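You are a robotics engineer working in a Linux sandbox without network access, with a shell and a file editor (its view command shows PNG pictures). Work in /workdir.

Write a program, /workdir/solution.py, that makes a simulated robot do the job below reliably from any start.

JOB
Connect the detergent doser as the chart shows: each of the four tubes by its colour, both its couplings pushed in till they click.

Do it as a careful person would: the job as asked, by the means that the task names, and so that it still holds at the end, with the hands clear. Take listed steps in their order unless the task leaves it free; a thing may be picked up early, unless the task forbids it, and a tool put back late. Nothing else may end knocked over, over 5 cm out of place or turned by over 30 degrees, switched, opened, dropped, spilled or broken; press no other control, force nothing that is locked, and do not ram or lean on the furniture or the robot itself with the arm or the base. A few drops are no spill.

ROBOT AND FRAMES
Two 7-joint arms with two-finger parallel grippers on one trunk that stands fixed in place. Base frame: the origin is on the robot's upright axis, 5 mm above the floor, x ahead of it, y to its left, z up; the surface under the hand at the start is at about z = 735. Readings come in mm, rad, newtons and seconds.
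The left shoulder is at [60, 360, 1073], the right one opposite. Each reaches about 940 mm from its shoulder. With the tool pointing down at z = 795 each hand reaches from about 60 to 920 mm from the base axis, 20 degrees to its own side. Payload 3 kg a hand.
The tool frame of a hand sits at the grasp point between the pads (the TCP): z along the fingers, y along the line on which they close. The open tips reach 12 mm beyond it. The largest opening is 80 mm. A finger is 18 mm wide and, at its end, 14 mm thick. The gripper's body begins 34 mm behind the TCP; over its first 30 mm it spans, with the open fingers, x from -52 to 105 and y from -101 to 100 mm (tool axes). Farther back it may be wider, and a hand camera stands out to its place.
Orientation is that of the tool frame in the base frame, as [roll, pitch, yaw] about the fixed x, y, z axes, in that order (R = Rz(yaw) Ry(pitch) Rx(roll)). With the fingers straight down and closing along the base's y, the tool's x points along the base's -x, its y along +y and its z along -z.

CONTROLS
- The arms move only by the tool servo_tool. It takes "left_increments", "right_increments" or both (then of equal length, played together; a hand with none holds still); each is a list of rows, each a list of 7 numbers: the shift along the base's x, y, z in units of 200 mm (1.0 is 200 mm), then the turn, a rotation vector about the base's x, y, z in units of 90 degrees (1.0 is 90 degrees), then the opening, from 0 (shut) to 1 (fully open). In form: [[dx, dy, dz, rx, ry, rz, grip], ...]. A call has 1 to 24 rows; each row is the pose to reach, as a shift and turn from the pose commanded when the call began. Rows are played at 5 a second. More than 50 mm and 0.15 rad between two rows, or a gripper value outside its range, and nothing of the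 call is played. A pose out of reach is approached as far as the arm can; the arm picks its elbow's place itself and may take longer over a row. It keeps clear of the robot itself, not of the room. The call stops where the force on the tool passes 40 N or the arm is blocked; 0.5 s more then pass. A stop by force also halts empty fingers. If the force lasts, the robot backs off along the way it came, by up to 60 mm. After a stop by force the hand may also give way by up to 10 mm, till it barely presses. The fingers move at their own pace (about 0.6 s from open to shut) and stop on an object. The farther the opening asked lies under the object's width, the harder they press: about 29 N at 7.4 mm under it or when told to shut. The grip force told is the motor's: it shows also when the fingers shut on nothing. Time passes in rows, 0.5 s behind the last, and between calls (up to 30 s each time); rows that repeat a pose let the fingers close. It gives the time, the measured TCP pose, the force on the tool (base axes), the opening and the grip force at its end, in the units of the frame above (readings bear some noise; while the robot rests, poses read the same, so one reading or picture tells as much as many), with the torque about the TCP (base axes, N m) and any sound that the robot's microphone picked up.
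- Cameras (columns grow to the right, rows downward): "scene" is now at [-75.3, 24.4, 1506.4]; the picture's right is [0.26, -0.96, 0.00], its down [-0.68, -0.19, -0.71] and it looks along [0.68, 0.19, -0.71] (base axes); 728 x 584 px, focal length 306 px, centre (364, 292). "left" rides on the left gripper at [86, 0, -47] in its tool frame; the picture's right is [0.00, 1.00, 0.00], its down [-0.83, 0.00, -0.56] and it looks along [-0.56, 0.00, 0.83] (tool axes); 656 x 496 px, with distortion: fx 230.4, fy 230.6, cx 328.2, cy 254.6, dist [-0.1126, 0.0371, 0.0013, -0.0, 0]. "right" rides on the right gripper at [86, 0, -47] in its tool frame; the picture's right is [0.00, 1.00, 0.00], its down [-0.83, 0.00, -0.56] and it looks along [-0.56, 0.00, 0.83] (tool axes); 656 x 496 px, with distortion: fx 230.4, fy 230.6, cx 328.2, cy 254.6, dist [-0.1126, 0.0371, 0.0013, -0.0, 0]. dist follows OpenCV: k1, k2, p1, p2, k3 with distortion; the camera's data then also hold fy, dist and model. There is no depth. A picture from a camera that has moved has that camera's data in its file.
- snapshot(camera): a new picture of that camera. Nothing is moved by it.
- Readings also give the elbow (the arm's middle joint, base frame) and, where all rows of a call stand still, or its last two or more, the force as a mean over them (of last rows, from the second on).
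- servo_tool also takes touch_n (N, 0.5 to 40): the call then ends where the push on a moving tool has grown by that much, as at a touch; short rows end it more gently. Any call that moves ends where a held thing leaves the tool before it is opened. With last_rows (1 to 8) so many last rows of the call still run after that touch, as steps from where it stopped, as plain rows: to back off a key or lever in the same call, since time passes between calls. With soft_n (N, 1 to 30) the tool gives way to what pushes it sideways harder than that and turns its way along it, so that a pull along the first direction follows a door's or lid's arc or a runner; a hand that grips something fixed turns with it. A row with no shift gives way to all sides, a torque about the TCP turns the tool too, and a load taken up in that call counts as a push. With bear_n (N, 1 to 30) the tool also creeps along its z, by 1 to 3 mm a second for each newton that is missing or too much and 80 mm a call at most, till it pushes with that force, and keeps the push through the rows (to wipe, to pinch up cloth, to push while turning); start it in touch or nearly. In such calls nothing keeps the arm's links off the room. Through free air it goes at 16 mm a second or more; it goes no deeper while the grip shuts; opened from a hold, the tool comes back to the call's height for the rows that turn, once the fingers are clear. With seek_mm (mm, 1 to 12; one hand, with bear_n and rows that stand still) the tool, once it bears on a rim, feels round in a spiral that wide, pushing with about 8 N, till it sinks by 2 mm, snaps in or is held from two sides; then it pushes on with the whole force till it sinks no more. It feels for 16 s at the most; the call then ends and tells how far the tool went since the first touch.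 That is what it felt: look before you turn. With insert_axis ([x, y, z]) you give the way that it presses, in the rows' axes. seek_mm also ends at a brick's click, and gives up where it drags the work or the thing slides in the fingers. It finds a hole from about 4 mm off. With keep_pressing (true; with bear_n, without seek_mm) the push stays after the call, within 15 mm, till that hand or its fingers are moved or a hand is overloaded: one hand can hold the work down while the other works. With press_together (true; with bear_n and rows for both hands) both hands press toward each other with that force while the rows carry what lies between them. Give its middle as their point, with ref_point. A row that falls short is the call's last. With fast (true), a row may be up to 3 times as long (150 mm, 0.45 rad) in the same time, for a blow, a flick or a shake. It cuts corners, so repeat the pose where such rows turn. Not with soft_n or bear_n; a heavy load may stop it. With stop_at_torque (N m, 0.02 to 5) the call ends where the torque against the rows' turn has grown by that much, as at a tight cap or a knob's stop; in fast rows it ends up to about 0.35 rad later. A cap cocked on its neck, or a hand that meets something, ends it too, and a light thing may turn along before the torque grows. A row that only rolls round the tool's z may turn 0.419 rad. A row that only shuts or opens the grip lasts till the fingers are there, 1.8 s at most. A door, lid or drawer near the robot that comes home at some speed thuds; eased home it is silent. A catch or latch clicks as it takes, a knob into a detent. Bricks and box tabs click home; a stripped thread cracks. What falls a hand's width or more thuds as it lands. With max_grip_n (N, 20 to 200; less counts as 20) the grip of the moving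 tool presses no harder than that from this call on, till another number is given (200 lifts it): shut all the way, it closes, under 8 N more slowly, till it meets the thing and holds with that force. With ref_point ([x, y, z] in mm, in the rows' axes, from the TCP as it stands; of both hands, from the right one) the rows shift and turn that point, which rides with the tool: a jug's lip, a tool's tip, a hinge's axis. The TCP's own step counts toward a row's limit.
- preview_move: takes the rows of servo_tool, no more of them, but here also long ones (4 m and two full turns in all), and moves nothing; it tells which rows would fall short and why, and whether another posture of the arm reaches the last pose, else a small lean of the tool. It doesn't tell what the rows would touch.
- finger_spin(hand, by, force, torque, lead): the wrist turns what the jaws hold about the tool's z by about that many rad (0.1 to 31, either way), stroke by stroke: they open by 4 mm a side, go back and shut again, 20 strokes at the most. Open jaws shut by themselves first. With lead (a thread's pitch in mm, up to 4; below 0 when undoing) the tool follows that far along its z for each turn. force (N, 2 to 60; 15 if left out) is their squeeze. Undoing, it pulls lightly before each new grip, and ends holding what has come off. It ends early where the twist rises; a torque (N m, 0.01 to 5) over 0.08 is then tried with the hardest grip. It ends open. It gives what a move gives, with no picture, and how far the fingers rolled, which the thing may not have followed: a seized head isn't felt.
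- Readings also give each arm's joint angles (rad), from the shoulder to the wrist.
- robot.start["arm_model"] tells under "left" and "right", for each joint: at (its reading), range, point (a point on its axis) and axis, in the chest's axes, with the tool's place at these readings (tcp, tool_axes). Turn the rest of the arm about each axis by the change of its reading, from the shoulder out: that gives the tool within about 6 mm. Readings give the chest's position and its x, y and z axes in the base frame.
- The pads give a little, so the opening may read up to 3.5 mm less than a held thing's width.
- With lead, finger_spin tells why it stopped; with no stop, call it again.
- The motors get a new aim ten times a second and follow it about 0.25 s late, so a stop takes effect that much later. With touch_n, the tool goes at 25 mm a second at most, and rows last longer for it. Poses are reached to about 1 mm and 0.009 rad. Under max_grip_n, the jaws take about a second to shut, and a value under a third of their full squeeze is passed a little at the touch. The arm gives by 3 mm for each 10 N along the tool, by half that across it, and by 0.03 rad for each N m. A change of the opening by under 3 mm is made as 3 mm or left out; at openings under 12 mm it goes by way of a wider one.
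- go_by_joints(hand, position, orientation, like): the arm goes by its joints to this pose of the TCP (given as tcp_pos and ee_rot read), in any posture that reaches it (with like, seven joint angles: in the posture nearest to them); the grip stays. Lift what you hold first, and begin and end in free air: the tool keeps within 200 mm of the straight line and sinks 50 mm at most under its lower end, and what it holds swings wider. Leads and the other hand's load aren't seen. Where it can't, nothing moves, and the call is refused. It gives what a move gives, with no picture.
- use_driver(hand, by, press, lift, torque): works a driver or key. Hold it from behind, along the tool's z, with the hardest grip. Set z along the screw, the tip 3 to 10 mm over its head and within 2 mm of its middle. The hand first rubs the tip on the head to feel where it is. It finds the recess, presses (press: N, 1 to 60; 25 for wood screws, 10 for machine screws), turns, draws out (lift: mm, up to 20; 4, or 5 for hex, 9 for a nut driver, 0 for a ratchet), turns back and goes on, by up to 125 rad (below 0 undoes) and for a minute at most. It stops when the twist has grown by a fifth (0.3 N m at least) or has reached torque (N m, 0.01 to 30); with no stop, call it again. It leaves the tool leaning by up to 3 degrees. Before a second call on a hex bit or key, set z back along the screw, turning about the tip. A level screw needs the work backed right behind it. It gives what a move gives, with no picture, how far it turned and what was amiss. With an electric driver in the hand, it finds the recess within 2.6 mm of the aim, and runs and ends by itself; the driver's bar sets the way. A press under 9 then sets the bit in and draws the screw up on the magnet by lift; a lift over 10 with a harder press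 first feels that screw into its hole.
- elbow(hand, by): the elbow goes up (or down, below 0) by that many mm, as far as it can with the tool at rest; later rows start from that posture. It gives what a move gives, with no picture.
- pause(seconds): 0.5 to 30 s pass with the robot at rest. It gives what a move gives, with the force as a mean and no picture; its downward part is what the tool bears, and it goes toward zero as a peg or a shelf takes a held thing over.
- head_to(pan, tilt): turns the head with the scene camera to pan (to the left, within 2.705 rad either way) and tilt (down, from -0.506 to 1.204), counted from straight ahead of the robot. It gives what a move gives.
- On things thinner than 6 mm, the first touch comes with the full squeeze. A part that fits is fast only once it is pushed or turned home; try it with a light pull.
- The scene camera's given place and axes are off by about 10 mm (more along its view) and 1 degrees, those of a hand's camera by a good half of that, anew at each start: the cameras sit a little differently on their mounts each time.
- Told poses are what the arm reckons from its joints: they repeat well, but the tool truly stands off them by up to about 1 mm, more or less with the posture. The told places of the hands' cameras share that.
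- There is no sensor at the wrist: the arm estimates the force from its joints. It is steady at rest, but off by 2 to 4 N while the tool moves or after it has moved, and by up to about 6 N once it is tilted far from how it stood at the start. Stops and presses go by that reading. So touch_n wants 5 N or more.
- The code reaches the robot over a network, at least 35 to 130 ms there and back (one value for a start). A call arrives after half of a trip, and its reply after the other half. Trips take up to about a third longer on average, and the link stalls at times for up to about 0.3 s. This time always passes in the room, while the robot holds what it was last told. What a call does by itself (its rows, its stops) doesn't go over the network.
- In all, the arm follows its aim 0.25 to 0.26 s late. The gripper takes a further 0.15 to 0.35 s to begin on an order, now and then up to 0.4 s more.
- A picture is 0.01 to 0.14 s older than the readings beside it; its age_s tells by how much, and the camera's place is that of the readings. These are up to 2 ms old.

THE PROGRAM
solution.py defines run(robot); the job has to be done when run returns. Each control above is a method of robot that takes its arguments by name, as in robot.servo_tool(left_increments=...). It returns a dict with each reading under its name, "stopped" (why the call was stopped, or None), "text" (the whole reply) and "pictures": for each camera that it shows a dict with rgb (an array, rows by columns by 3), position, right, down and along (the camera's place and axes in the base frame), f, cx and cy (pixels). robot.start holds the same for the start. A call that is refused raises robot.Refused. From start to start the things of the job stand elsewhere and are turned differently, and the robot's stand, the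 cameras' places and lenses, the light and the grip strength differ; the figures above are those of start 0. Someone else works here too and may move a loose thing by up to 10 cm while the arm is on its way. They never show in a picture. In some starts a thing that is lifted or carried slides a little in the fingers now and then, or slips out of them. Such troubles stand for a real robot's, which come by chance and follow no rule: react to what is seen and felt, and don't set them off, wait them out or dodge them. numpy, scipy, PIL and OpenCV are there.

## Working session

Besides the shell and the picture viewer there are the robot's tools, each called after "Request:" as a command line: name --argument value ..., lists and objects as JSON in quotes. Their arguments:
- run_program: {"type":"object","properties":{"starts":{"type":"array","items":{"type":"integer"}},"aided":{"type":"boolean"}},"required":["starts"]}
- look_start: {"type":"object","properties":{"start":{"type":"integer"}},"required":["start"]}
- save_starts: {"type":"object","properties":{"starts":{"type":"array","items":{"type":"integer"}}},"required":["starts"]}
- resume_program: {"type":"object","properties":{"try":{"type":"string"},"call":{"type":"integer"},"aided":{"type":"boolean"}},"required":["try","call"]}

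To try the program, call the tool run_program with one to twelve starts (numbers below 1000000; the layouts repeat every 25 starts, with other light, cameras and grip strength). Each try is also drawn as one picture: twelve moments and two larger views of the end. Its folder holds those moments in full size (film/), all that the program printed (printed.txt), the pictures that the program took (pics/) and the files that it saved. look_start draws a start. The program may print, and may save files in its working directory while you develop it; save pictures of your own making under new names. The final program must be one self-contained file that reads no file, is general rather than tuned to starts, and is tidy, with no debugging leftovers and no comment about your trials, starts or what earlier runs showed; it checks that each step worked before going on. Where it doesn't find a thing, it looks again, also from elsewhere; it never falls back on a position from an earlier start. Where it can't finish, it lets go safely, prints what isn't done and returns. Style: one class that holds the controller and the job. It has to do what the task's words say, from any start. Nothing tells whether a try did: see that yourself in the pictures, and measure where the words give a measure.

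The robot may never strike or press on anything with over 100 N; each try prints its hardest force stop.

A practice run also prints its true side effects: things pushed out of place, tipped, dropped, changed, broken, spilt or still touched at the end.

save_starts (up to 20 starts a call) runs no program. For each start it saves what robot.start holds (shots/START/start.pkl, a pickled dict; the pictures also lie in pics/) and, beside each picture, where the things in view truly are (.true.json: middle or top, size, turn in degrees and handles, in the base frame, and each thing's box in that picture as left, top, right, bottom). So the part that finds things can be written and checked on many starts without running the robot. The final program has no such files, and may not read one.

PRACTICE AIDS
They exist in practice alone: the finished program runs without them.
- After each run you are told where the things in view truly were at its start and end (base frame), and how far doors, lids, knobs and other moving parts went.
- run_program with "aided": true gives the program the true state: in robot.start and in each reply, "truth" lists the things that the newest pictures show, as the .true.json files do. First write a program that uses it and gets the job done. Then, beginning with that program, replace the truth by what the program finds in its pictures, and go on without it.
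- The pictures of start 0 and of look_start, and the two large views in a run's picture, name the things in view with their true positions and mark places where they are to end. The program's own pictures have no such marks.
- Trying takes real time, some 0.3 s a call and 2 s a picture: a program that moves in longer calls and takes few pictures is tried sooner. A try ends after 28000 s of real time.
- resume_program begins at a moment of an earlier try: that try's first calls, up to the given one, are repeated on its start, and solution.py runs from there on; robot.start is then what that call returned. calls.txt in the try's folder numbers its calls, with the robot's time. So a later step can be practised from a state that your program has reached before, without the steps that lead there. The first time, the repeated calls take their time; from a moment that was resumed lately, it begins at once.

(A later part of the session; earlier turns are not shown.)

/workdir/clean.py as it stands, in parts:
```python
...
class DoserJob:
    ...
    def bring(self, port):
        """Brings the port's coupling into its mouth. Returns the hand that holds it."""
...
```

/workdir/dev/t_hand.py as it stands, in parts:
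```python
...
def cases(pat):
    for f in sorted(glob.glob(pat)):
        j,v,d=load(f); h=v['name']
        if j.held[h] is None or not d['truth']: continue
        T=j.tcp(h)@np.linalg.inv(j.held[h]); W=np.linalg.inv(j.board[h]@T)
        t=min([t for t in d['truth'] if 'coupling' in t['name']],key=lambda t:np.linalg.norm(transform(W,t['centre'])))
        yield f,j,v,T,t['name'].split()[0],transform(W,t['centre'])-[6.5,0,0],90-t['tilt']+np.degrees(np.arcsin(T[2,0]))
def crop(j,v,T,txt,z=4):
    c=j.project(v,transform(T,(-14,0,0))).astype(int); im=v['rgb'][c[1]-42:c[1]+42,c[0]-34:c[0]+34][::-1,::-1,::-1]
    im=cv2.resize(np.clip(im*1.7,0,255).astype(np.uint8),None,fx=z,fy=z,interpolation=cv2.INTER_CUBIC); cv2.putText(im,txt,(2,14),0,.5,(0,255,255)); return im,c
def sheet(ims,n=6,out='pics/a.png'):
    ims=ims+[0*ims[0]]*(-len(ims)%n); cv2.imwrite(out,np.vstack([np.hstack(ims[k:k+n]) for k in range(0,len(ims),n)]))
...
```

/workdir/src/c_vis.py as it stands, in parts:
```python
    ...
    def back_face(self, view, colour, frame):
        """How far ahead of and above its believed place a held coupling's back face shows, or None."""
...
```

Request:
run_program --starts '[1,4,5,6,7,8]' --aided true

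```text
start 1: the program ran to its end; ended at 458 s after 242 calls; force stops 0; side effects: none; picture: runs/009_start1/film.png
truly, at the start (base frame, mm): green tube middle [572.0, 121.0, 757.0]; green coupling middle [578.0, 334.0, 762.0], turned -99.0 degrees; green coupling middle [566.0, -91.0, 762.0], turned -133.0 degrees; blue tube middle [621.0, 180.0, 757.0]; blue coupling middle [627.0, 393.0, 762.0], turned -111.0 degrees; blue coupling middle [615.0, -32.0, 762.0], turned -108.0 degrees; orange tube middle [666.0, 119.0, 757.0]; orange coupling middle [672.0, 331.0, 762.0], turned -97.0 degrees; orange coupling middle [660.0, -94.0, 762.0], turned -117.0 degrees; pink tube middle [715.0, 178.0, 757.0]; pink coupling middle [721.0, 390.0, 762.0], turned -111.0 degrees; pink coupling middle [709.0, -35.0, 762.0], turned -108.0 degrees; detergent canister middle [828.0, 425.0, 825.0], turned -92.0 degrees; softener canister middle [825.0, 325.0, 825.0], turned -92.0 degrees; inlet block middle [827.0, -61.0, 793.0], turned -92.0 degrees; dosing pump middle [820.0, 160.0, 808.0], turned -92.0 degrees
truly, at the end (base frame, mm): green tube middle [679.0, 81.0, 782.0]; green coupling middle [772.0, 188.0, 795.0], turned 56.0 degrees; green coupling middle [791.0, -32.0, 796.0], turned -92.0 degrees; blue tube middle [670.0, 334.0, 776.0]; blue coupling middle [777.0, 426.0, 795.0], turned 86.0 degrees; blue coupling middle [773.0, 228.0, 795.0], turned -135.0 degrees; orange tube middle [673.0, 6.0, 774.0]; orange coupling middle [770.0, 94.0, 795.0], turned 5.0 degrees; orange coupling middle [790.0, -88.0, 795.0], turned 154.0 degrees; pink tube middle [671.0, 220.0, 776.0]; pink coupling middle [776.0, 326.0, 795.0], turned -91.0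 degrees; pink coupling middle [771.0, 134.0, 796.0], turned -111.0 degrees
blue [-158.  221.    8.] 91 [(0.82, 'left', 0)]
   back face [5.  0.8] [6.  0.2]
DETERGENT left snap 28 0 [-0.5  0.9 -0.1]
orange [-112. -251.    8.] -90 [(1.0, 'right', 0)]
pink [ -65. -191.    8.] -90 []
pink [ -92. -187.    8.] -104 [(1.0, 'left', 0)]
   back face [-1.   0.5] [1.  0.5]
PUMP 2 IN left snap 28 -3 [0.9 0.1 0.1]
pink [-61. 178.   8.] 72 []
pink [-108.  189.    8.] 96 [(0.79, 'left', -8)]
   back face [3.  1.5] [2.  1.2]
SOFTENER left snap 28 -3 [ 1.3  0.  -0.9]
blue [-190.  -53.    8.] -96 [(1.0, 'left', 0)]
   back face [3.  1.2] [3. 1.]
PUMP 1 IN left snap 28 -3 [ 0.4 -0.  -0.7]
orange [-125. -100.    8.] 82 [(1.0, 'left', 0)]
   back face [-2.   1.2] [1.  0.8]
PUMP 2 OUT left snap 28 -3 [ 0.4 -0.4  0. ]
orange [-188. -392.   -1.] -92 [(1.0, 'right', 0)]
   back face [-5.   2.5] [-1.   2.5]
RINSE right snap 28 -6 [ 2.  -0.3  0.1]
green [-205.  160.    8.] 91 [(1.0, 'left', 0)]
   back face [4.  0.5] [5.  0.2]
PUMP 1 OUT left snap 28 -3 [ 0.6 -0.1 -0. ]
green [-205. -250.    8.] -74 [(0.94, 'left', 0)]
   back face [2.  0.8] [2.  0.5]
WASH left snap 28 -3 [1.  0.2 0.1]
All eight couplings clicked in as the chart shows.

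start 4: the program ran to its end; ended at 415 s after 225 calls; force stops 0; side effects: none; picture: runs/009_start4/film.png
truly, at the start (base frame, mm): green tube middle [507.0, 183.0, 749.0]; green coupling middle [499.0, 395.0, 754.0], turned -95.0 degrees; green coupling middle [514.0, -29.0, 754.0], turned -129.0 degrees; blue tube middle [551.0, 245.0, 749.0]; blue coupling middle [543.0, 457.0, 754.0], turned -107.0 degrees; blue coupling middle [559.0, 32.0, 754.0], turned -104.0 degrees; orange tube middle [601.0, 186.0, 749.0]; orange coupling middle [592.0, 399.0, 754.0], turned -93.0 degrees; orange coupling middle [608.0, -26.0, 754.0], turned -113.0 degrees; pink tube middle [645.0, 248.0, 749.0]; pink coupling middle [637.0, 460.0, 754.0], turned -107.0 degrees; pink coupling middle [653.0, 36.0, 754.0], turned -104.0 degrees; inlet block middle [772.0, 18.0, 785.0], turned -88.0 degrees; softener canister middle [746.0, 402.0, 817.0], turned -88.0 degrees; detergent canister middle [742.0, 502.0, 817.0], turned -88.0 degrees; dosing pump middle [752.0, 237.0, 800.0], turned -88.0 degrees
truly, at the end (base frame, mm): green tube middle [616.0, 149.0, 773.0]; green coupling middle [702.0, 262.0, 788.0], turned -32.0 degrees; green coupling middle [735.0, 44.0, 788.0], turned -88.0 degrees; blue tube middle [591.0, 402.0, 769.0]; blue coupling middle [693.0, 500.0, 787.0], turned 91.0 degrees; blue coupling middle [700.0, 302.0, 787.0], turned -128.0 degrees; orange tube middle [614.0, 74.0, 767.0]; orange coupling middle [705.0, 168.0, 787.0], turned 15.0 degrees; orange coupling middle [736.0, -12.0, 787.0], turned -127.0 degrees; pink tube middle [595.0, 301.0, 766.0]; pink coupling middle [696.0, 400.0, 787.0], turned 12.0 degrees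; pink coupling middle [704.0, 208.0, 787.0], turned -130.0 degrees
blue [-157.  221.    8.] 90 [(0.8, 'left', 0)]
   back face [5.  0.2] [1.  0.2]
DETERGENT left snap 28 -3 [ 1.4 -0.5 -0.2]
orange [-110. -251.    8.] -90 [(1.0, 'left', 0)]
pink [ -64. -190.    8.] -90 []
pink [ -91. -188.    8.] -104 [(1.0, 'left', 0)]
   back face [0.  0.8] [2.  0.5]
PUMP 2 IN left snap 28 -3 [ 0.9 -0.4 -0.2]
pink [-48. 184.   8.] 18 [(0.8, 'left', 0)]
   back face [1.  0.5] [1.  0.2]
SOFTENER left snap 28 -3 [ 1.5 -0.3 -0. ]
blue [-195.  -49.    8.] -93 [(1.0, 'left', 0)]
   back face [2.  0.8] [3.  0.2]
PUMP 1 IN left snap 28 -3 [ 1.1 -0.6 -0.8]
orange [-124. -101.    8.] 82 [(1.0, 'left', 0)]
   back face [-2.  1.] [2.  0.2]
PUMP 2 OUT left snap 28 -3 [ 0.7 -0.4 -0. ]
orange [-186. -392.   -1.] -92 [(1.0, 'left', 0)]
   back face [-6.   3.2] [-3.   2.8]
RINSE left snap 28 0 [-0.2 -0.6  0.2]
green [-204.  161.    8.] 91 [(0.98, 'left', 0)]
   back face [4. 0.] [ 4.  -0.2]
PUMP 1 OUT left snap 28 -3 [ 1.1 -0.2 -0.4]
green [-202. -252.    8.] -74 [(1.0, 'left', 0)]
   back face [3.  0.2] [3.  0.2]
WASH left snap 28 -3 [ 1.2 -0.7 -0.2]
All eight couplings clicked in as the chart shows.

start 5: the program ran to its end; ended at 436 s after 235 calls; force stops 0; side effects: none; picture: runs/009_start5/film.png
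truly, at the start (base frame, mm): green tube middle [506.0, 135.0, 755.0]; green coupling middle [484.0, 347.0, 759.0], turned -91.0 degrees; green coupling middle [528.0, -76.0, 759.0], turned -125.0 degrees; blue tube middle [547.0, 200.0, 755.0]; blue coupling middle [525.0, 411.0, 759.0], turned -103.0 degrees; blue coupling middle [568.0, -12.0, 759.0], turned -100.0 degrees; orange tube middle [600.0, 145.0, 755.0]; orange coupling middle [577.0, 356.0, 759.0], turned -90.0 degrees; orange coupling middle [621.0, -66.0, 759.0], turned -109.0 degrees; pink tube middle [640.0, 209.0, 755.0]; pink coupling middle [618.0, 421.0, 759.0], turned -103.0 degrees; pink coupling middle [662.0, -2.0, 759.0], turned -100.0 degrees; inlet block middle [782.0, -12.0, 790.0], turned -84.0 degrees; detergent canister middle [720.0, 469.0, 822.0], turned -84.0 degrees; softener canister middle [730.0, 370.0, 822.0], turned -84.0 degrees; dosing pump middle [747.0, 205.0, 806.0], turned -84.0 degrees
truly, at the end (base frame, mm): green tube middle [617.0, 109.0, 779.0]; green coupling middle [695.0, 227.0, 793.0], turned 2.0 degrees; green coupling middle [743.0, 12.0, 793.0], turned -83.0 degrees; blue tube middle [576.0, 359.0, 775.0]; blue coupling middle [671.0, 464.0, 793.0], turned 94.0 degrees; blue coupling middle [692.0, 267.0, 793.0], turned -105.0 degrees; orange tube middle [621.0, 33.0, 772.0]; orange coupling middle [705.0, 134.0, 793.0], turned 6.0 degrees; orange coupling middle [749.0, -44.0, 793.0], turned -86.0 degrees; pink tube middle [586.0, 260.0, 772.0]; pink coupling middle [682.0, 364.0, 793.0], turned 13.0 degrees; pink coupling middle [700.0, 173.0, 793.0], turned 163.0 degrees
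blue [-157.  221.    8.] 91 [(0.76, 'left', 0)]
   back face [7. 0.] [ 5. -1.]
DETERGENT left snap 28 3 [ 1.4 -0.   0.7]
orange [-111. -251.    8.] -90 [(1.0, 'right', 0)]
pink [ -63. -190.    8.] -90 []
pink [ -91. -187.    8.] -104 [(1.0, 'left', 0)]
   back face [1.  0.2] [2. 0.]
PUMP 2 IN left snap 28 -3 [-0.6 -0.1  0.2]
pink [-47. 183.   8.] 17 [(0.86, 'left', 0)]
   back face [3. 0.] [2. 0.]
SOFTENER left snap 28 -3 [1.1 0.1 0.3]
blue [-194.  -50.    8.] -95 [(0.89, 'left', 0)]
   back face [3.  0.8] [4.  0.8]
PUMP 1 IN left snap 28 -3 [ 0.9  0.  -1.3]
orange [-125. -101.    8.] 82 [(1.0, 'left', 0)]
   back face [0.  0.2] [2. 0.]
PUMP 2 OUT left snap 28 -3 [ 1.  0. -0.]
orange [-186. -392.   -1.] -92 [(1.0, 'left', 0)]
   back face [-3.   2.8] [1. 2.]
RINSE left snap 28 -3 [ 0.  -0.4  0.1]
green [-204.  160.    8.] 92 [(1.0, 'left', 0)]
   back face [3. 0.] [5. 0.]
PUMP 1 OUT left snap 28 -3 [ 0.3 -0.2 -0.1]
green [-203. -252.    8.] -74 [(1.0, 'left', 0)]
   back face [3. 0.] [ 3.  -0.2]
WASH left snap 28 -3 [ 1.  -0.2 -0.2]
All eight couplings clicked in as the chart shows.

start 6: the program ran to its end; ended at 438 s after 239 calls; force stops 0; side effects: none; picture: runs/009_start6/film.png
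truly, at the start (base frame, mm): green tube middle [500.0, 125.0, 756.0]; green coupling middle [471.0, 336.0, 760.0], turned -89.0 degrees; green coupling middle [528.0, -85.0, 760.0], turned -124.0 degrees; blue tube middle [538.0, 191.0, 756.0]; blue coupling middle [510.0, 401.0, 760.0], turned -102.0 degrees; blue coupling middle [567.0, -20.0, 760.0], turned -98.0 degrees; orange tube middle [593.0, 138.0, 756.0]; orange coupling middle [564.0, 348.0, 760.0], turned -88.0 degrees; orange coupling middle [621.0, -73.0, 760.0], turned -108.0 degrees; pink tube middle [632.0, 203.0, 756.0]; pink coupling middle [603.0, 414.0, 760.0], turned -102.0 degrees; pink coupling middle [660.0, -7.0, 760.0], turned -98.0 degrees; softener canister middle [716.0, 366.0, 823.0], turned -82.0 degrees; detergent canister middle [703.0, 465.0, 823.0], turned -82.0 degrees; inlet block middle [780.0, -14.0, 791.0], turned -82.0 degrees; dosing pump middle [738.0, 203.0, 807.0], turned -82.0 degrees
truly, at the end (base frame, mm): green tube middle [612.0, 102.0, 780.0]; green coupling middle [686.0, 223.0, 794.0], turned 1.0 degrees; green coupling middle [741.0, 9.0, 795.0], turned -73.0 degrees; blue tube middle [563.0, 351.0, 776.0]; blue coupling middle [655.0, 459.0, 794.0], turned 96.0 degrees; blue coupling middle [681.0, 262.0, 794.0], turned -96.0 degrees; orange tube middle [618.0, 27.0, 773.0]; orange coupling middle [699.0, 130.0, 794.0], turned 49.0 degrees; orange coupling middle [748.0, -46.0, 794.0], turned -141.0 degrees; pink tube middle [576.0, 253.0, 773.0]; pink coupling middle [669.0, 360.0, 794.0], turned 49.0 degrees; pink coupling middle [693.0, 169.0, 794.0], turned -177.0 degrees
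blue [-158.  221.    8.] 91 [(0.76, 'left', 0)]
   back face [ 3.  -0.5] [ 3.  -1.2]
seek [-5.3 -0.9 -2.9] stopped in row 2 (left hand): it sank and bears again, or is held from two sides; the commanded pose is now the measured one
DETERGENT left snap 28 3 [ 1.5 -0.9  3.2]
orange [-110. -251.    8.] -90 [(1.0, 'right', 0)]
pink [ -63. -192.    8.] -90 []
pink [ -91. -188.    8.] -104 [(1.0, 'left', 0)]
   back face [-1.   1.2] [1.  0.5]
PUMP 2 IN left snap 28 0 [-0.3  0.2 -0.1]
pink [-51. 182.   8.] 16 [(0.86, 'left', 0)]
   back face [1.  0.2] [ 1.  -0.2]
SOFTENER left snap 28 -3 [ 1.1 -0.  -0.3]
blue [-194.  -49.    8.] -94 [(0.95, 'left', 0)]
   back face [0.  1.2] [5.  0.2]
PUMP 1 IN left snap 28 -3 [ 1.4 -0.7 -1. ]
orange [-125. -102.    8.] 81 [(1.0, 'left', 0)]
   back face [0.  0.5] [ 3.  -0.2]
PUMP 2 OUT left snap 28 0 [-0.9 -0.2 -0.2]
orange [-185. -393.   -1.] -92 [(1.0, 'left', 0)]
   back face [-3.   3.5] [0. 3.]
RINSE left snap 28 -3 [ 0.5 -0.3 -0.4]
green [-205.  161.    8.] 91 [(1.0, 'left', 0)]
   back face [2. 0.] [ 3.  -0.2]
PUMP 1 OUT left snap 28 -3 [ 0.9 -0.2 -0.5]
green [-203. -252.    8.] -74 [(1.0, 'left', 0)]
   back face [3.  0.5] [ 5.  -0.8]
WASH left snap 28 3 [ 1.9 -0.4 -0.1]
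All eight couplings clicked in as the chart shows.

start 7: the program ran to its end; ended at 485 s after 263 calls; force stops 0; side effects: none; picture: runs/009_start7/film.png
truly, at the start (base frame, mm): green tube middle [471.0, 93.0, 747.0]; green coupling middle [432.0, 302.0, 752.0], turned -87.0 degrees; green coupling middle [509.0, -116.0, 752.0], turned -121.0 degrees; blue tube middle [506.0, 160.0, 747.0]; blue coupling middle [468.0, 369.0, 752.0], turned -99.0 degrees; blue coupling middle [544.0, -49.0, 752.0], turned -96.0 degrees; orange tube middle [563.0, 110.0, 747.0]; orange coupling middle [525.0, 319.0, 752.0], turned -85.0 degrees; orange coupling middle [601.0, -99.0, 752.0], turned -105.0 degrees; pink tube middle [599.0, 177.0, 747.0]; pink coupling middle [560.0, 386.0, 752.0], turned -99.0 degrees; pink coupling middle [637.0, -32.0, 752.0], turned -96.0 degrees; inlet block middle [757.0, -33.0, 783.0], turned -80.0 degrees; detergent canister middle [658.0, 442.0, 815.0], turned -80.0 degrees; softener canister middle [676.0, 344.0, 815.0], turned -80.0 degrees; dosing pump middle [705.0, 181.0, 798.0], turned -80.0 degrees
truly, at the end (base frame, mm): green tube middle [584.0, 74.0, 771.0]; green coupling middle [652.0, 199.0, 785.0], turned -23.0 degrees; green coupling middle [717.0, -12.0, 786.0], turned -78.0 degrees; blue tube middle [523.0, 321.0, 767.0]; blue coupling middle [610.0, 433.0, 785.0], turned 98.0 degrees; blue coupling middle [645.0, 238.0, 785.0], turned -101.0 degrees; orange tube middle [593.0, 0.0, 764.0]; orange coupling middle [669.0, 106.0, 785.0], turned 36.0 degrees; orange coupling middle [727.0, -67.0, 785.0], turned -141.0 degrees; pink tube middle [541.0, 223.0, 764.0]; pink coupling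 middle [628.0, 335.0, 785.0], turned 16.0 degrees; pink coupling middle [661.0, 146.0, 785.0], turned -158.0 degrees
blue [-157.  221.    8.] 90 [(0.72, 'left', 0)]
   back face [5.  0.2] [4.  0.5]
DETERGENT left snap 28 -6 [ 1.2  0.3 -0.8]
orange [-110. -251.    8.] -90 [(1.0, 'right', 0)]
pink [ -63. -191.    8.] -90 []
pink [ -92. -187.    8.] -104 [(1.0, 'left', 0)]
   back face [-1.   0.5] [2.  0.2]
PUMP 2 IN left snap 28 -3 [-0.  -0.2 -0.1]
pink [-49. 182.   8.] 17 [(0.87, 'left', 0)]
   back face [2.  0.5] [2.  0.5]
SOFTENER left snap 28 -6 [ 1.4  0.1 -0.7]
blue [-193.  -50.    8.] -94 [(0.89, 'left', 0)]
   back face [1. 1.] [ 5.  -0.2]
PUMP 1 IN left snap 28 -3 [ 0.3 -0.4 -0.7]
orange [-125. -101.    8.] 82 [(0.99, 'left', 0)]
   back face [-1.   0.8] [ 3.  -3.2]
Setback: the orange coupling has shifted in the fingers
orange [-61. -63.   8.] 14 [(1.0, 'left', 0)]
   back face [0.  0.2] [2.  0.2]
PUMP 2 OUT left snap 28 -3 [-0.8 -0.3 -0.1]
orange [-179. -394.   -1.] -91 [(1.0, 'left', 0)]
   back face [-3.   2.8] [0.  2.8]
RINSE left snap 28 -6 [ 0.9 -0.3 -0.8]
green [-203.  161.    8.] 92 [(1.0, 'left', 0)]
   back face [4. 0.] [4. 0.]
PUMP 1 OUT left snap 28 -3 [ 0.2 -0.3  0.1]
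green [-202. -252.    8.] -74 [(1.0, 'left', 0)]
   back face [5. 0.] [ 4.  -1.5]
seek [-7.2 -0.4 -4. ] stopped in row 2 (left hand): it sank and bears again, or is held from two sides; the commanded pose is now the measured one
WASH left snap 32 0 [ 2.6 -1.3  2.6]
All eight couplings clicked in as the chart shows.

start 8: the program ran to its end; ended at 458 s after 235 calls; force stops 0; side effects: none; picture: runs/009_start8/film.png
truly, at the start (base frame, mm): green tube middle [491.0, 55.0, 756.0]; green coupling middle [483.0, 268.0, 760.0], turned -95.0 degrees; green coupling middle [499.0, -157.0, 760.0], turned -129.0 degrees; blue tube middle [536.0, 117.0, 756.0]; blue coupling middle [528.0, 329.0, 760.0], turned -107.0 degrees; blue coupling middle [544.0, -95.0, 760.0], turned -104.0 degrees; orange tube middle [585.0, 59.0, 756.0]; orange coupling middle [577.0, 271.0, 760.0], turned -93.0 degrees; orange coupling middle [593.0, -154.0, 760.0], turned -113.0 degrees; pink tube middle [630.0, 120.0, 756.0]; pink coupling middle [622.0, 333.0, 760.0], turned -107.0 degrees; pink coupling middle [638.0, -92.0, 760.0], turned -104.0 degrees; detergent canister middle [727.0, 374.0, 823.0], turned -88.0 degrees; softener canister middle [730.0, 274.0, 823.0], turned -88.0 degrees; inlet block middle [757.0, -110.0, 791.0], turned -88.0 degrees; dosing pump middle [736.0, 109.0, 806.0], turned -88.0 degrees
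truly, at the end (base frame, mm): green tube middle [600.0, 21.0, 780.0]; green coupling middle [685.0, 134.0, 794.0], turned 50.0 degrees; green coupling middle [719.0, -84.0, 794.0], turned -87.0 degrees; blue tube middle [576.0, 274.0, 775.0]; blue coupling middle [678.0, 372.0, 794.0], turned 91.0 degrees; blue coupling middle [685.0, 174.0, 794.0], turned -115.0 degrees; orange tube middle [598.0, -54.0, 773.0]; orange coupling middle [689.0, 40.0, 794.0], turned 4.0 degrees; orange coupling middle [721.0, -140.0, 794.0], turned -147.0 degrees; pink tube middle [580.0, 170.0, 773.0]; pink coupling middle [681.0, 272.0, 794.0], turned 60.0 degrees; pink coupling middle [687.0, 80.0, 794.0], turned -168.0 degrees
blue [-157.  221.    8.] 90 [(0.78, 'left', 0)]
   back face [ 5.  -0.2] [3.  0.5]
DETERGENT left snap 28 -3 [ 1.2  0.2 -0.1]
orange [-110. -251.    8.] -89 [(1.0, 'right', 0)]
pink [ -63. -191.    8.] -90 []
pink [ -91. -188.    8.] -104 [(1.0, 'left', 0)]
   back face [0.  0.5] [2. 0.]
PUMP 2 IN left snap 28 -3 [-0.5 -0.2  0.2]
pink [-44. 179.   8.] 62 []
pink [-83. 187.   8.] 63 [(0.74, 'left', -8)]
   back face [3. 1.] [1.  1.2]
SOFTENER left snap 28 -3 [ 0.9  0.2 -0.2]
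blue [-195.  -48.    8.] -94 [(0.96, 'left', 0)]
   back face [3.  1.2] [5.  0.5]
PUMP 1 IN left snap 28 -3 [ 0.6  0.1 -1.1]
orange [-125. -101.    8.] 82 [(1.0, 'left', 0)]
   back face [-3.  1.] [1.  0.2]
PUMP 2 OUT left snap 28 -3 [ 0.1 -0.4 -0.3]
orange [-186. -393.   -1.] -92 [(0.92, 'left', 0)]
   back face [-2.   2.8] [0.  1.8]
RINSE left snap 28 -3 [-0.2 -0.5 -0. ]
green [-204.  161.    8.] 90 [(1.0, 'left', 0)]
   back face [3.  0.5] [4. 0.]
PUMP 1 OUT left snap 28 -3 [-0.2 -0.1 -0.1]
green [-203. -249.    8.] -73 [(1.0, 'left', 0)]
   back face [4. 0.] [3. 0.]
WASH left snap 28 -3 [ 1.  -0.4  0.1]
All eight couplings clicked in as the chart shows.
```

```bash
cd /workdir; cat > /tmp/t.py <<'E'
exec(open('dev/t_hand.py').read().rsplit("if __name__",1)[0])
ims=[]; prev=None
for f,j,v,T,col,e,p in cases('runs/009*/v*bring.pkl'):
    cur=(f,e,p,j.back_face(v,col,T),crop(j,v,T,f'{f[14:20]} {e.round(0)} p{p:.0f}')[0])
    if T[2,3]>25 and (abs(p-prev[2])>1.5 or np.abs(e-prev[1]).max()>2):
        for c in (prev,cur): print(c[0][5:],col,'truth mid',c[1],'p',round(c[2],1),'back z',round(c[1][2]+20.5*np.sin(np.radians(c[2])),1),'nose z',round(c[1][2]-20.5*np.sin(np.radians(c[2])),1),'  seen',c[3]); ims.append(c[4])
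    prev=cur
sheet(ims[:18])
E
python3 /tmp/t.py; grep -B4 -A1 "snap'" runs/009_start7/trace.txt | sed 's/ q\[[^]]*\]//' | cut -c1-120 | head -60
```

```text
009_start5/v045_left_bring.pkl blue truth mid [ 0.2 -0.3 -0.2] p 0.0 back z -0.2 nose z -0.2   seen [7. 0.]
009_start5/v048_left_bring.pkl blue truth mid [ 0.9 -0.6  0.1] p -4.7 back z -1.6 nose z 1.8   seen [ 5. -1.]
009_start6/v044_left_bring.pkl blue truth mid [ 1.2  0.7 -0.4] p 0.0 back z -0.3 nose z -0.4   seen [ 3.  -0.5]
009_start6/v047_left_bring.pkl blue truth mid [-0.2  1.8 -0. ] p -3.9 back z -1.4 nose z 1.4   seen [ 3.  -1.2]
009_start6/v215_left_bring.pkl green truth mid [-0.7  0.1 -0.3] p 0.0 back z -0.3 nose z -0.3   seen [3.  0.5]
009_start6/v218_left_bring.pkl green truth mid [1.2 0.9 0.5] p -5.0 back z -1.3 nose z 2.3   seen [ 5.  -0.8]
009_start7/v158_left_bring.pkl orange truth mid [0.2 0.1 0. ] p 0.1 back z 0.1 nose z 0.0   seen [-1.   0.8]
009_start7/v161_left_bring.pkl orange truth mid [ 0.9 -0.9 -1.9] p -7.0 back z -4.4 nose z 0.6   seen [ 3.  -3.2]
009_start7/v236_left_bring.pkl green truth mid [1.5 0.  0.1] p -0.1 back z 0.1 nose z 0.1   seen [5. 0.]
009_start7/v239_left_bring.pkl green truth mid [1.4 0.  0. ] p -7.1 back z -2.5 nose z 2.5   seen [ 4.  -1.5]
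009_start8/v179_left_bring.pkl orange truth mid [-0.6  0.7  1.1] p 5.1 back z 3.0 nose z -0.7   seen [-2.   2.8]
009_start8/v182_left_bring.pkl orange truth mid [-0.8 -0.6  1.1] p 3.0 back z 2.1 nose z -0.0   seen [0.  1.8]
#50 t74.5 servo l p[-29.7 261.9  49.9] F[-8.8  0.6 -1.4] gap 15.4/32.6 {'touch_n': 14} 
#51 t76.3 servo l p[-24.5 261.6  50.1] F[-19.4  -1.6  -0.5] gap 15.4/32.8  
#52 t77.3 servo l p[-24.1 261.7  50.1] F[-21.3  -2.   -0.6] gap 15.4/33.4  
#53 t78.3 servo l p[-22.1 261.7  49.8] F[-19.2  -2.2   2.1] gap 15.4/32.6  
#54 t79.5 servo l p[-20.7 262.3  48.6] F[-20.9  -2.2   2.3] gap 15.4/32.8  {'heard': 'snap'}
#55 t80.3 servo l p[-20.6 262.2  48.7] F[-1.2 -0.2  0.4] gap 15.4/33.2  
--
#97 snap left bring
#98 t185.7 servo l p[-26.7 -27.1  49.7] F[-8.6  1.   0.8] gap 15.4/33.4 {'touch_n': 14} 
#99 t187.5 servo l p[-21.5 -27.2  50. ] F[-18.    1.8   2.3] gap 15.4/33.3  
#100 t188.5 servo l p[-21.4 -27.3  50. ] F[-19.7   2.    2.6] gap 15.4/32.9  
#101 t189.7 servo l p[-18.5 -27.3  49.8] F[-18.    0.9   3. ] gap 15.4/33.3  {'heard': 'snap'}
#102 t190.5 servo l p[-18.5 -27.3  49.8] F[-3.2 -1.3 -0.1] gap 15.4/33.2  
--
#117 t217.3 servo l p[-29.6 165.3  50.1] F[-7.3 -0.1  0.2] gap 15.4/32.9 {'touch_n': 14} 
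#118 t219.1 servo l p[-24.3 165.   50.5] F[-19.2   0.7   0.7] gap 15.4/32.9  
#119 t220.1 servo l p[-24.2 165.1  50.5] F[-19.2   0.7   0.8] gap 15.4/32.5  
#120 t221.3 servo l p[-21.4 164.8  50.9] F[-18.7   0.8   0.5] gap 15.4/33.3  
#121 t222.5 servo l p[-20.5 165.   49.7] F[-22.3   1.3   3.8] gap 15.4/33.2  {'heard': 'snap'}
#122 t223.3 servo l p[-20.5 165.   49.7] F[-2.7  0.6  2.2] gap 15.4/32.6  
--
#140 snap left bring
#141 t262.4 servo l p[-26.6  66.1  52.2] F[-8.   1.9 -0.1] gap 15.4/32.8 {'touch_n': 14} 
#142 t264.2 servo l p[-21.6  66.8  52. ] F[-18.4   2.3   2.3] gap 15.4/32.8  
#143 t265.2 servo l p[-21.3  66.8  52. ] F[-20.3   2.4   2.5] gap 15.4/32.8  
#144 t266.4 servo l p[-18.1  66.6  52.4] F[-18.8   2.9   1.7] gap 15.4/33.2  {'heard': 'snap'}
#145 t267.2 servo l p[-18.1  66.6  52.5] F[-5.3  0.8 -0.7] gap 15.4/33.1  
--
#179 snap left bring
#180 t330.6 servo l p[-27.1 -67.4  49.9] F[-8.1 -0.5  0.9] gap 15.4/33.3 {'touch_n': 14} 
#181 t332.4 servo l p[-22.9 -67.3  50.5] F[-17.7   1.4   2.2] gap 15.4/33.3  
#182 t333.4 servo l p[-22.  -67.5  50.7] F[-20.4   2.2   2.6] gap 15.4/33.5  
#183 t334.6 servo l p[-19.4 -67.3  50.3] F[-17.3   2.2   1.8] gap 15.4/32.6  {'heard': 'snap'}
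#184 t335.4 servo l p[-19.3 -67.3  50.3] F[-2.2 -0.8 -0.8] gap 15.4/32.8  
--
#200 t369.6 servo l p[  -1.2 -248.5   49.3] F[-7.8  1.5  0. ] gap 15.4/33.2 {'touch_n': 14} 
#201 t371.4 servo l p[   3.3 -248.4   49.2] F[-17.7   4.    2.5] gap 15.4/32.7  
#202 t372.4 servo l p[   3.8 -248.4   49.3] F[-19.7   4.8   2.4] gap 15.4/33.6  
#203 t373.6 servo l p[   6.5 -248.4   49.2] F[-18.1   5.7   3.3] gap 15.4/32.3  
#204 t374.8 servo l p[   8.  -248.5   48.2] F[-19.8   5.7   3.5] gap 15.4/33.0  {'heard': 'snap'}
#205 t375.6 servo l p[   8.  -248.4   48.2] F[-2.2 -0.6 -0.8] gap 15.4/32.8  
--
#220 snap left bring
#221 t410.2 servo l p[-26.1  26.7  49.6] F[-6.7  0.1  0.9] gap 15.4/33.3 {'touch_n': 14} 
#222 t412.0 servo l p[-21.8  26.6  49.8] F[-16.8   0.2   2.3] gap 15.4/33.2  
#223 t412.9 servo l p[-21.2  26.7  49.9] F[-19.3   0.4   2.8] gap 15.4/32.7  
#224 t414.1 servo l p[-18.2  26.7  50. ] F[-17.6   0.9   3.3] gap 15.4/33.4  {'heard': 'snap'}
#225 t414.9 servo l p[-18.2  26.7  50.1] F[-2.2 -0.4  0.2] gap 15.4/32.3  
--
#247 t461.0 servo l p[   2.1 -194.2   47. ] F[-26.2   7.6   7.4] gap 15.4/32.7  
#248 t462.4 servo l p[   2.4 -194.    46.9] F[-24.    7.1  10.9] gap 15.4/33.3  
#249 t464.4 servo l p[   6.6 -194.8   50.1] F[-16.4   3.5   6.4] gap 15.4/32.9  
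#250 t465.6 servo l p[   7.3 -194.8   51.3] F[-23.3   5.3   7.8] gap 15.4/32.8  
#251 t466.8 servo l p[   9.1 -194.9   50. ] F[-21.4   6.2   8.3] gap 15.4/33.1  {'heard': 'snap'}
#252 t467.6 servo l p[   9.1 -194.8   50. ] F[-2.2  0.3 -0.6] gap 15.4/33.2  
```

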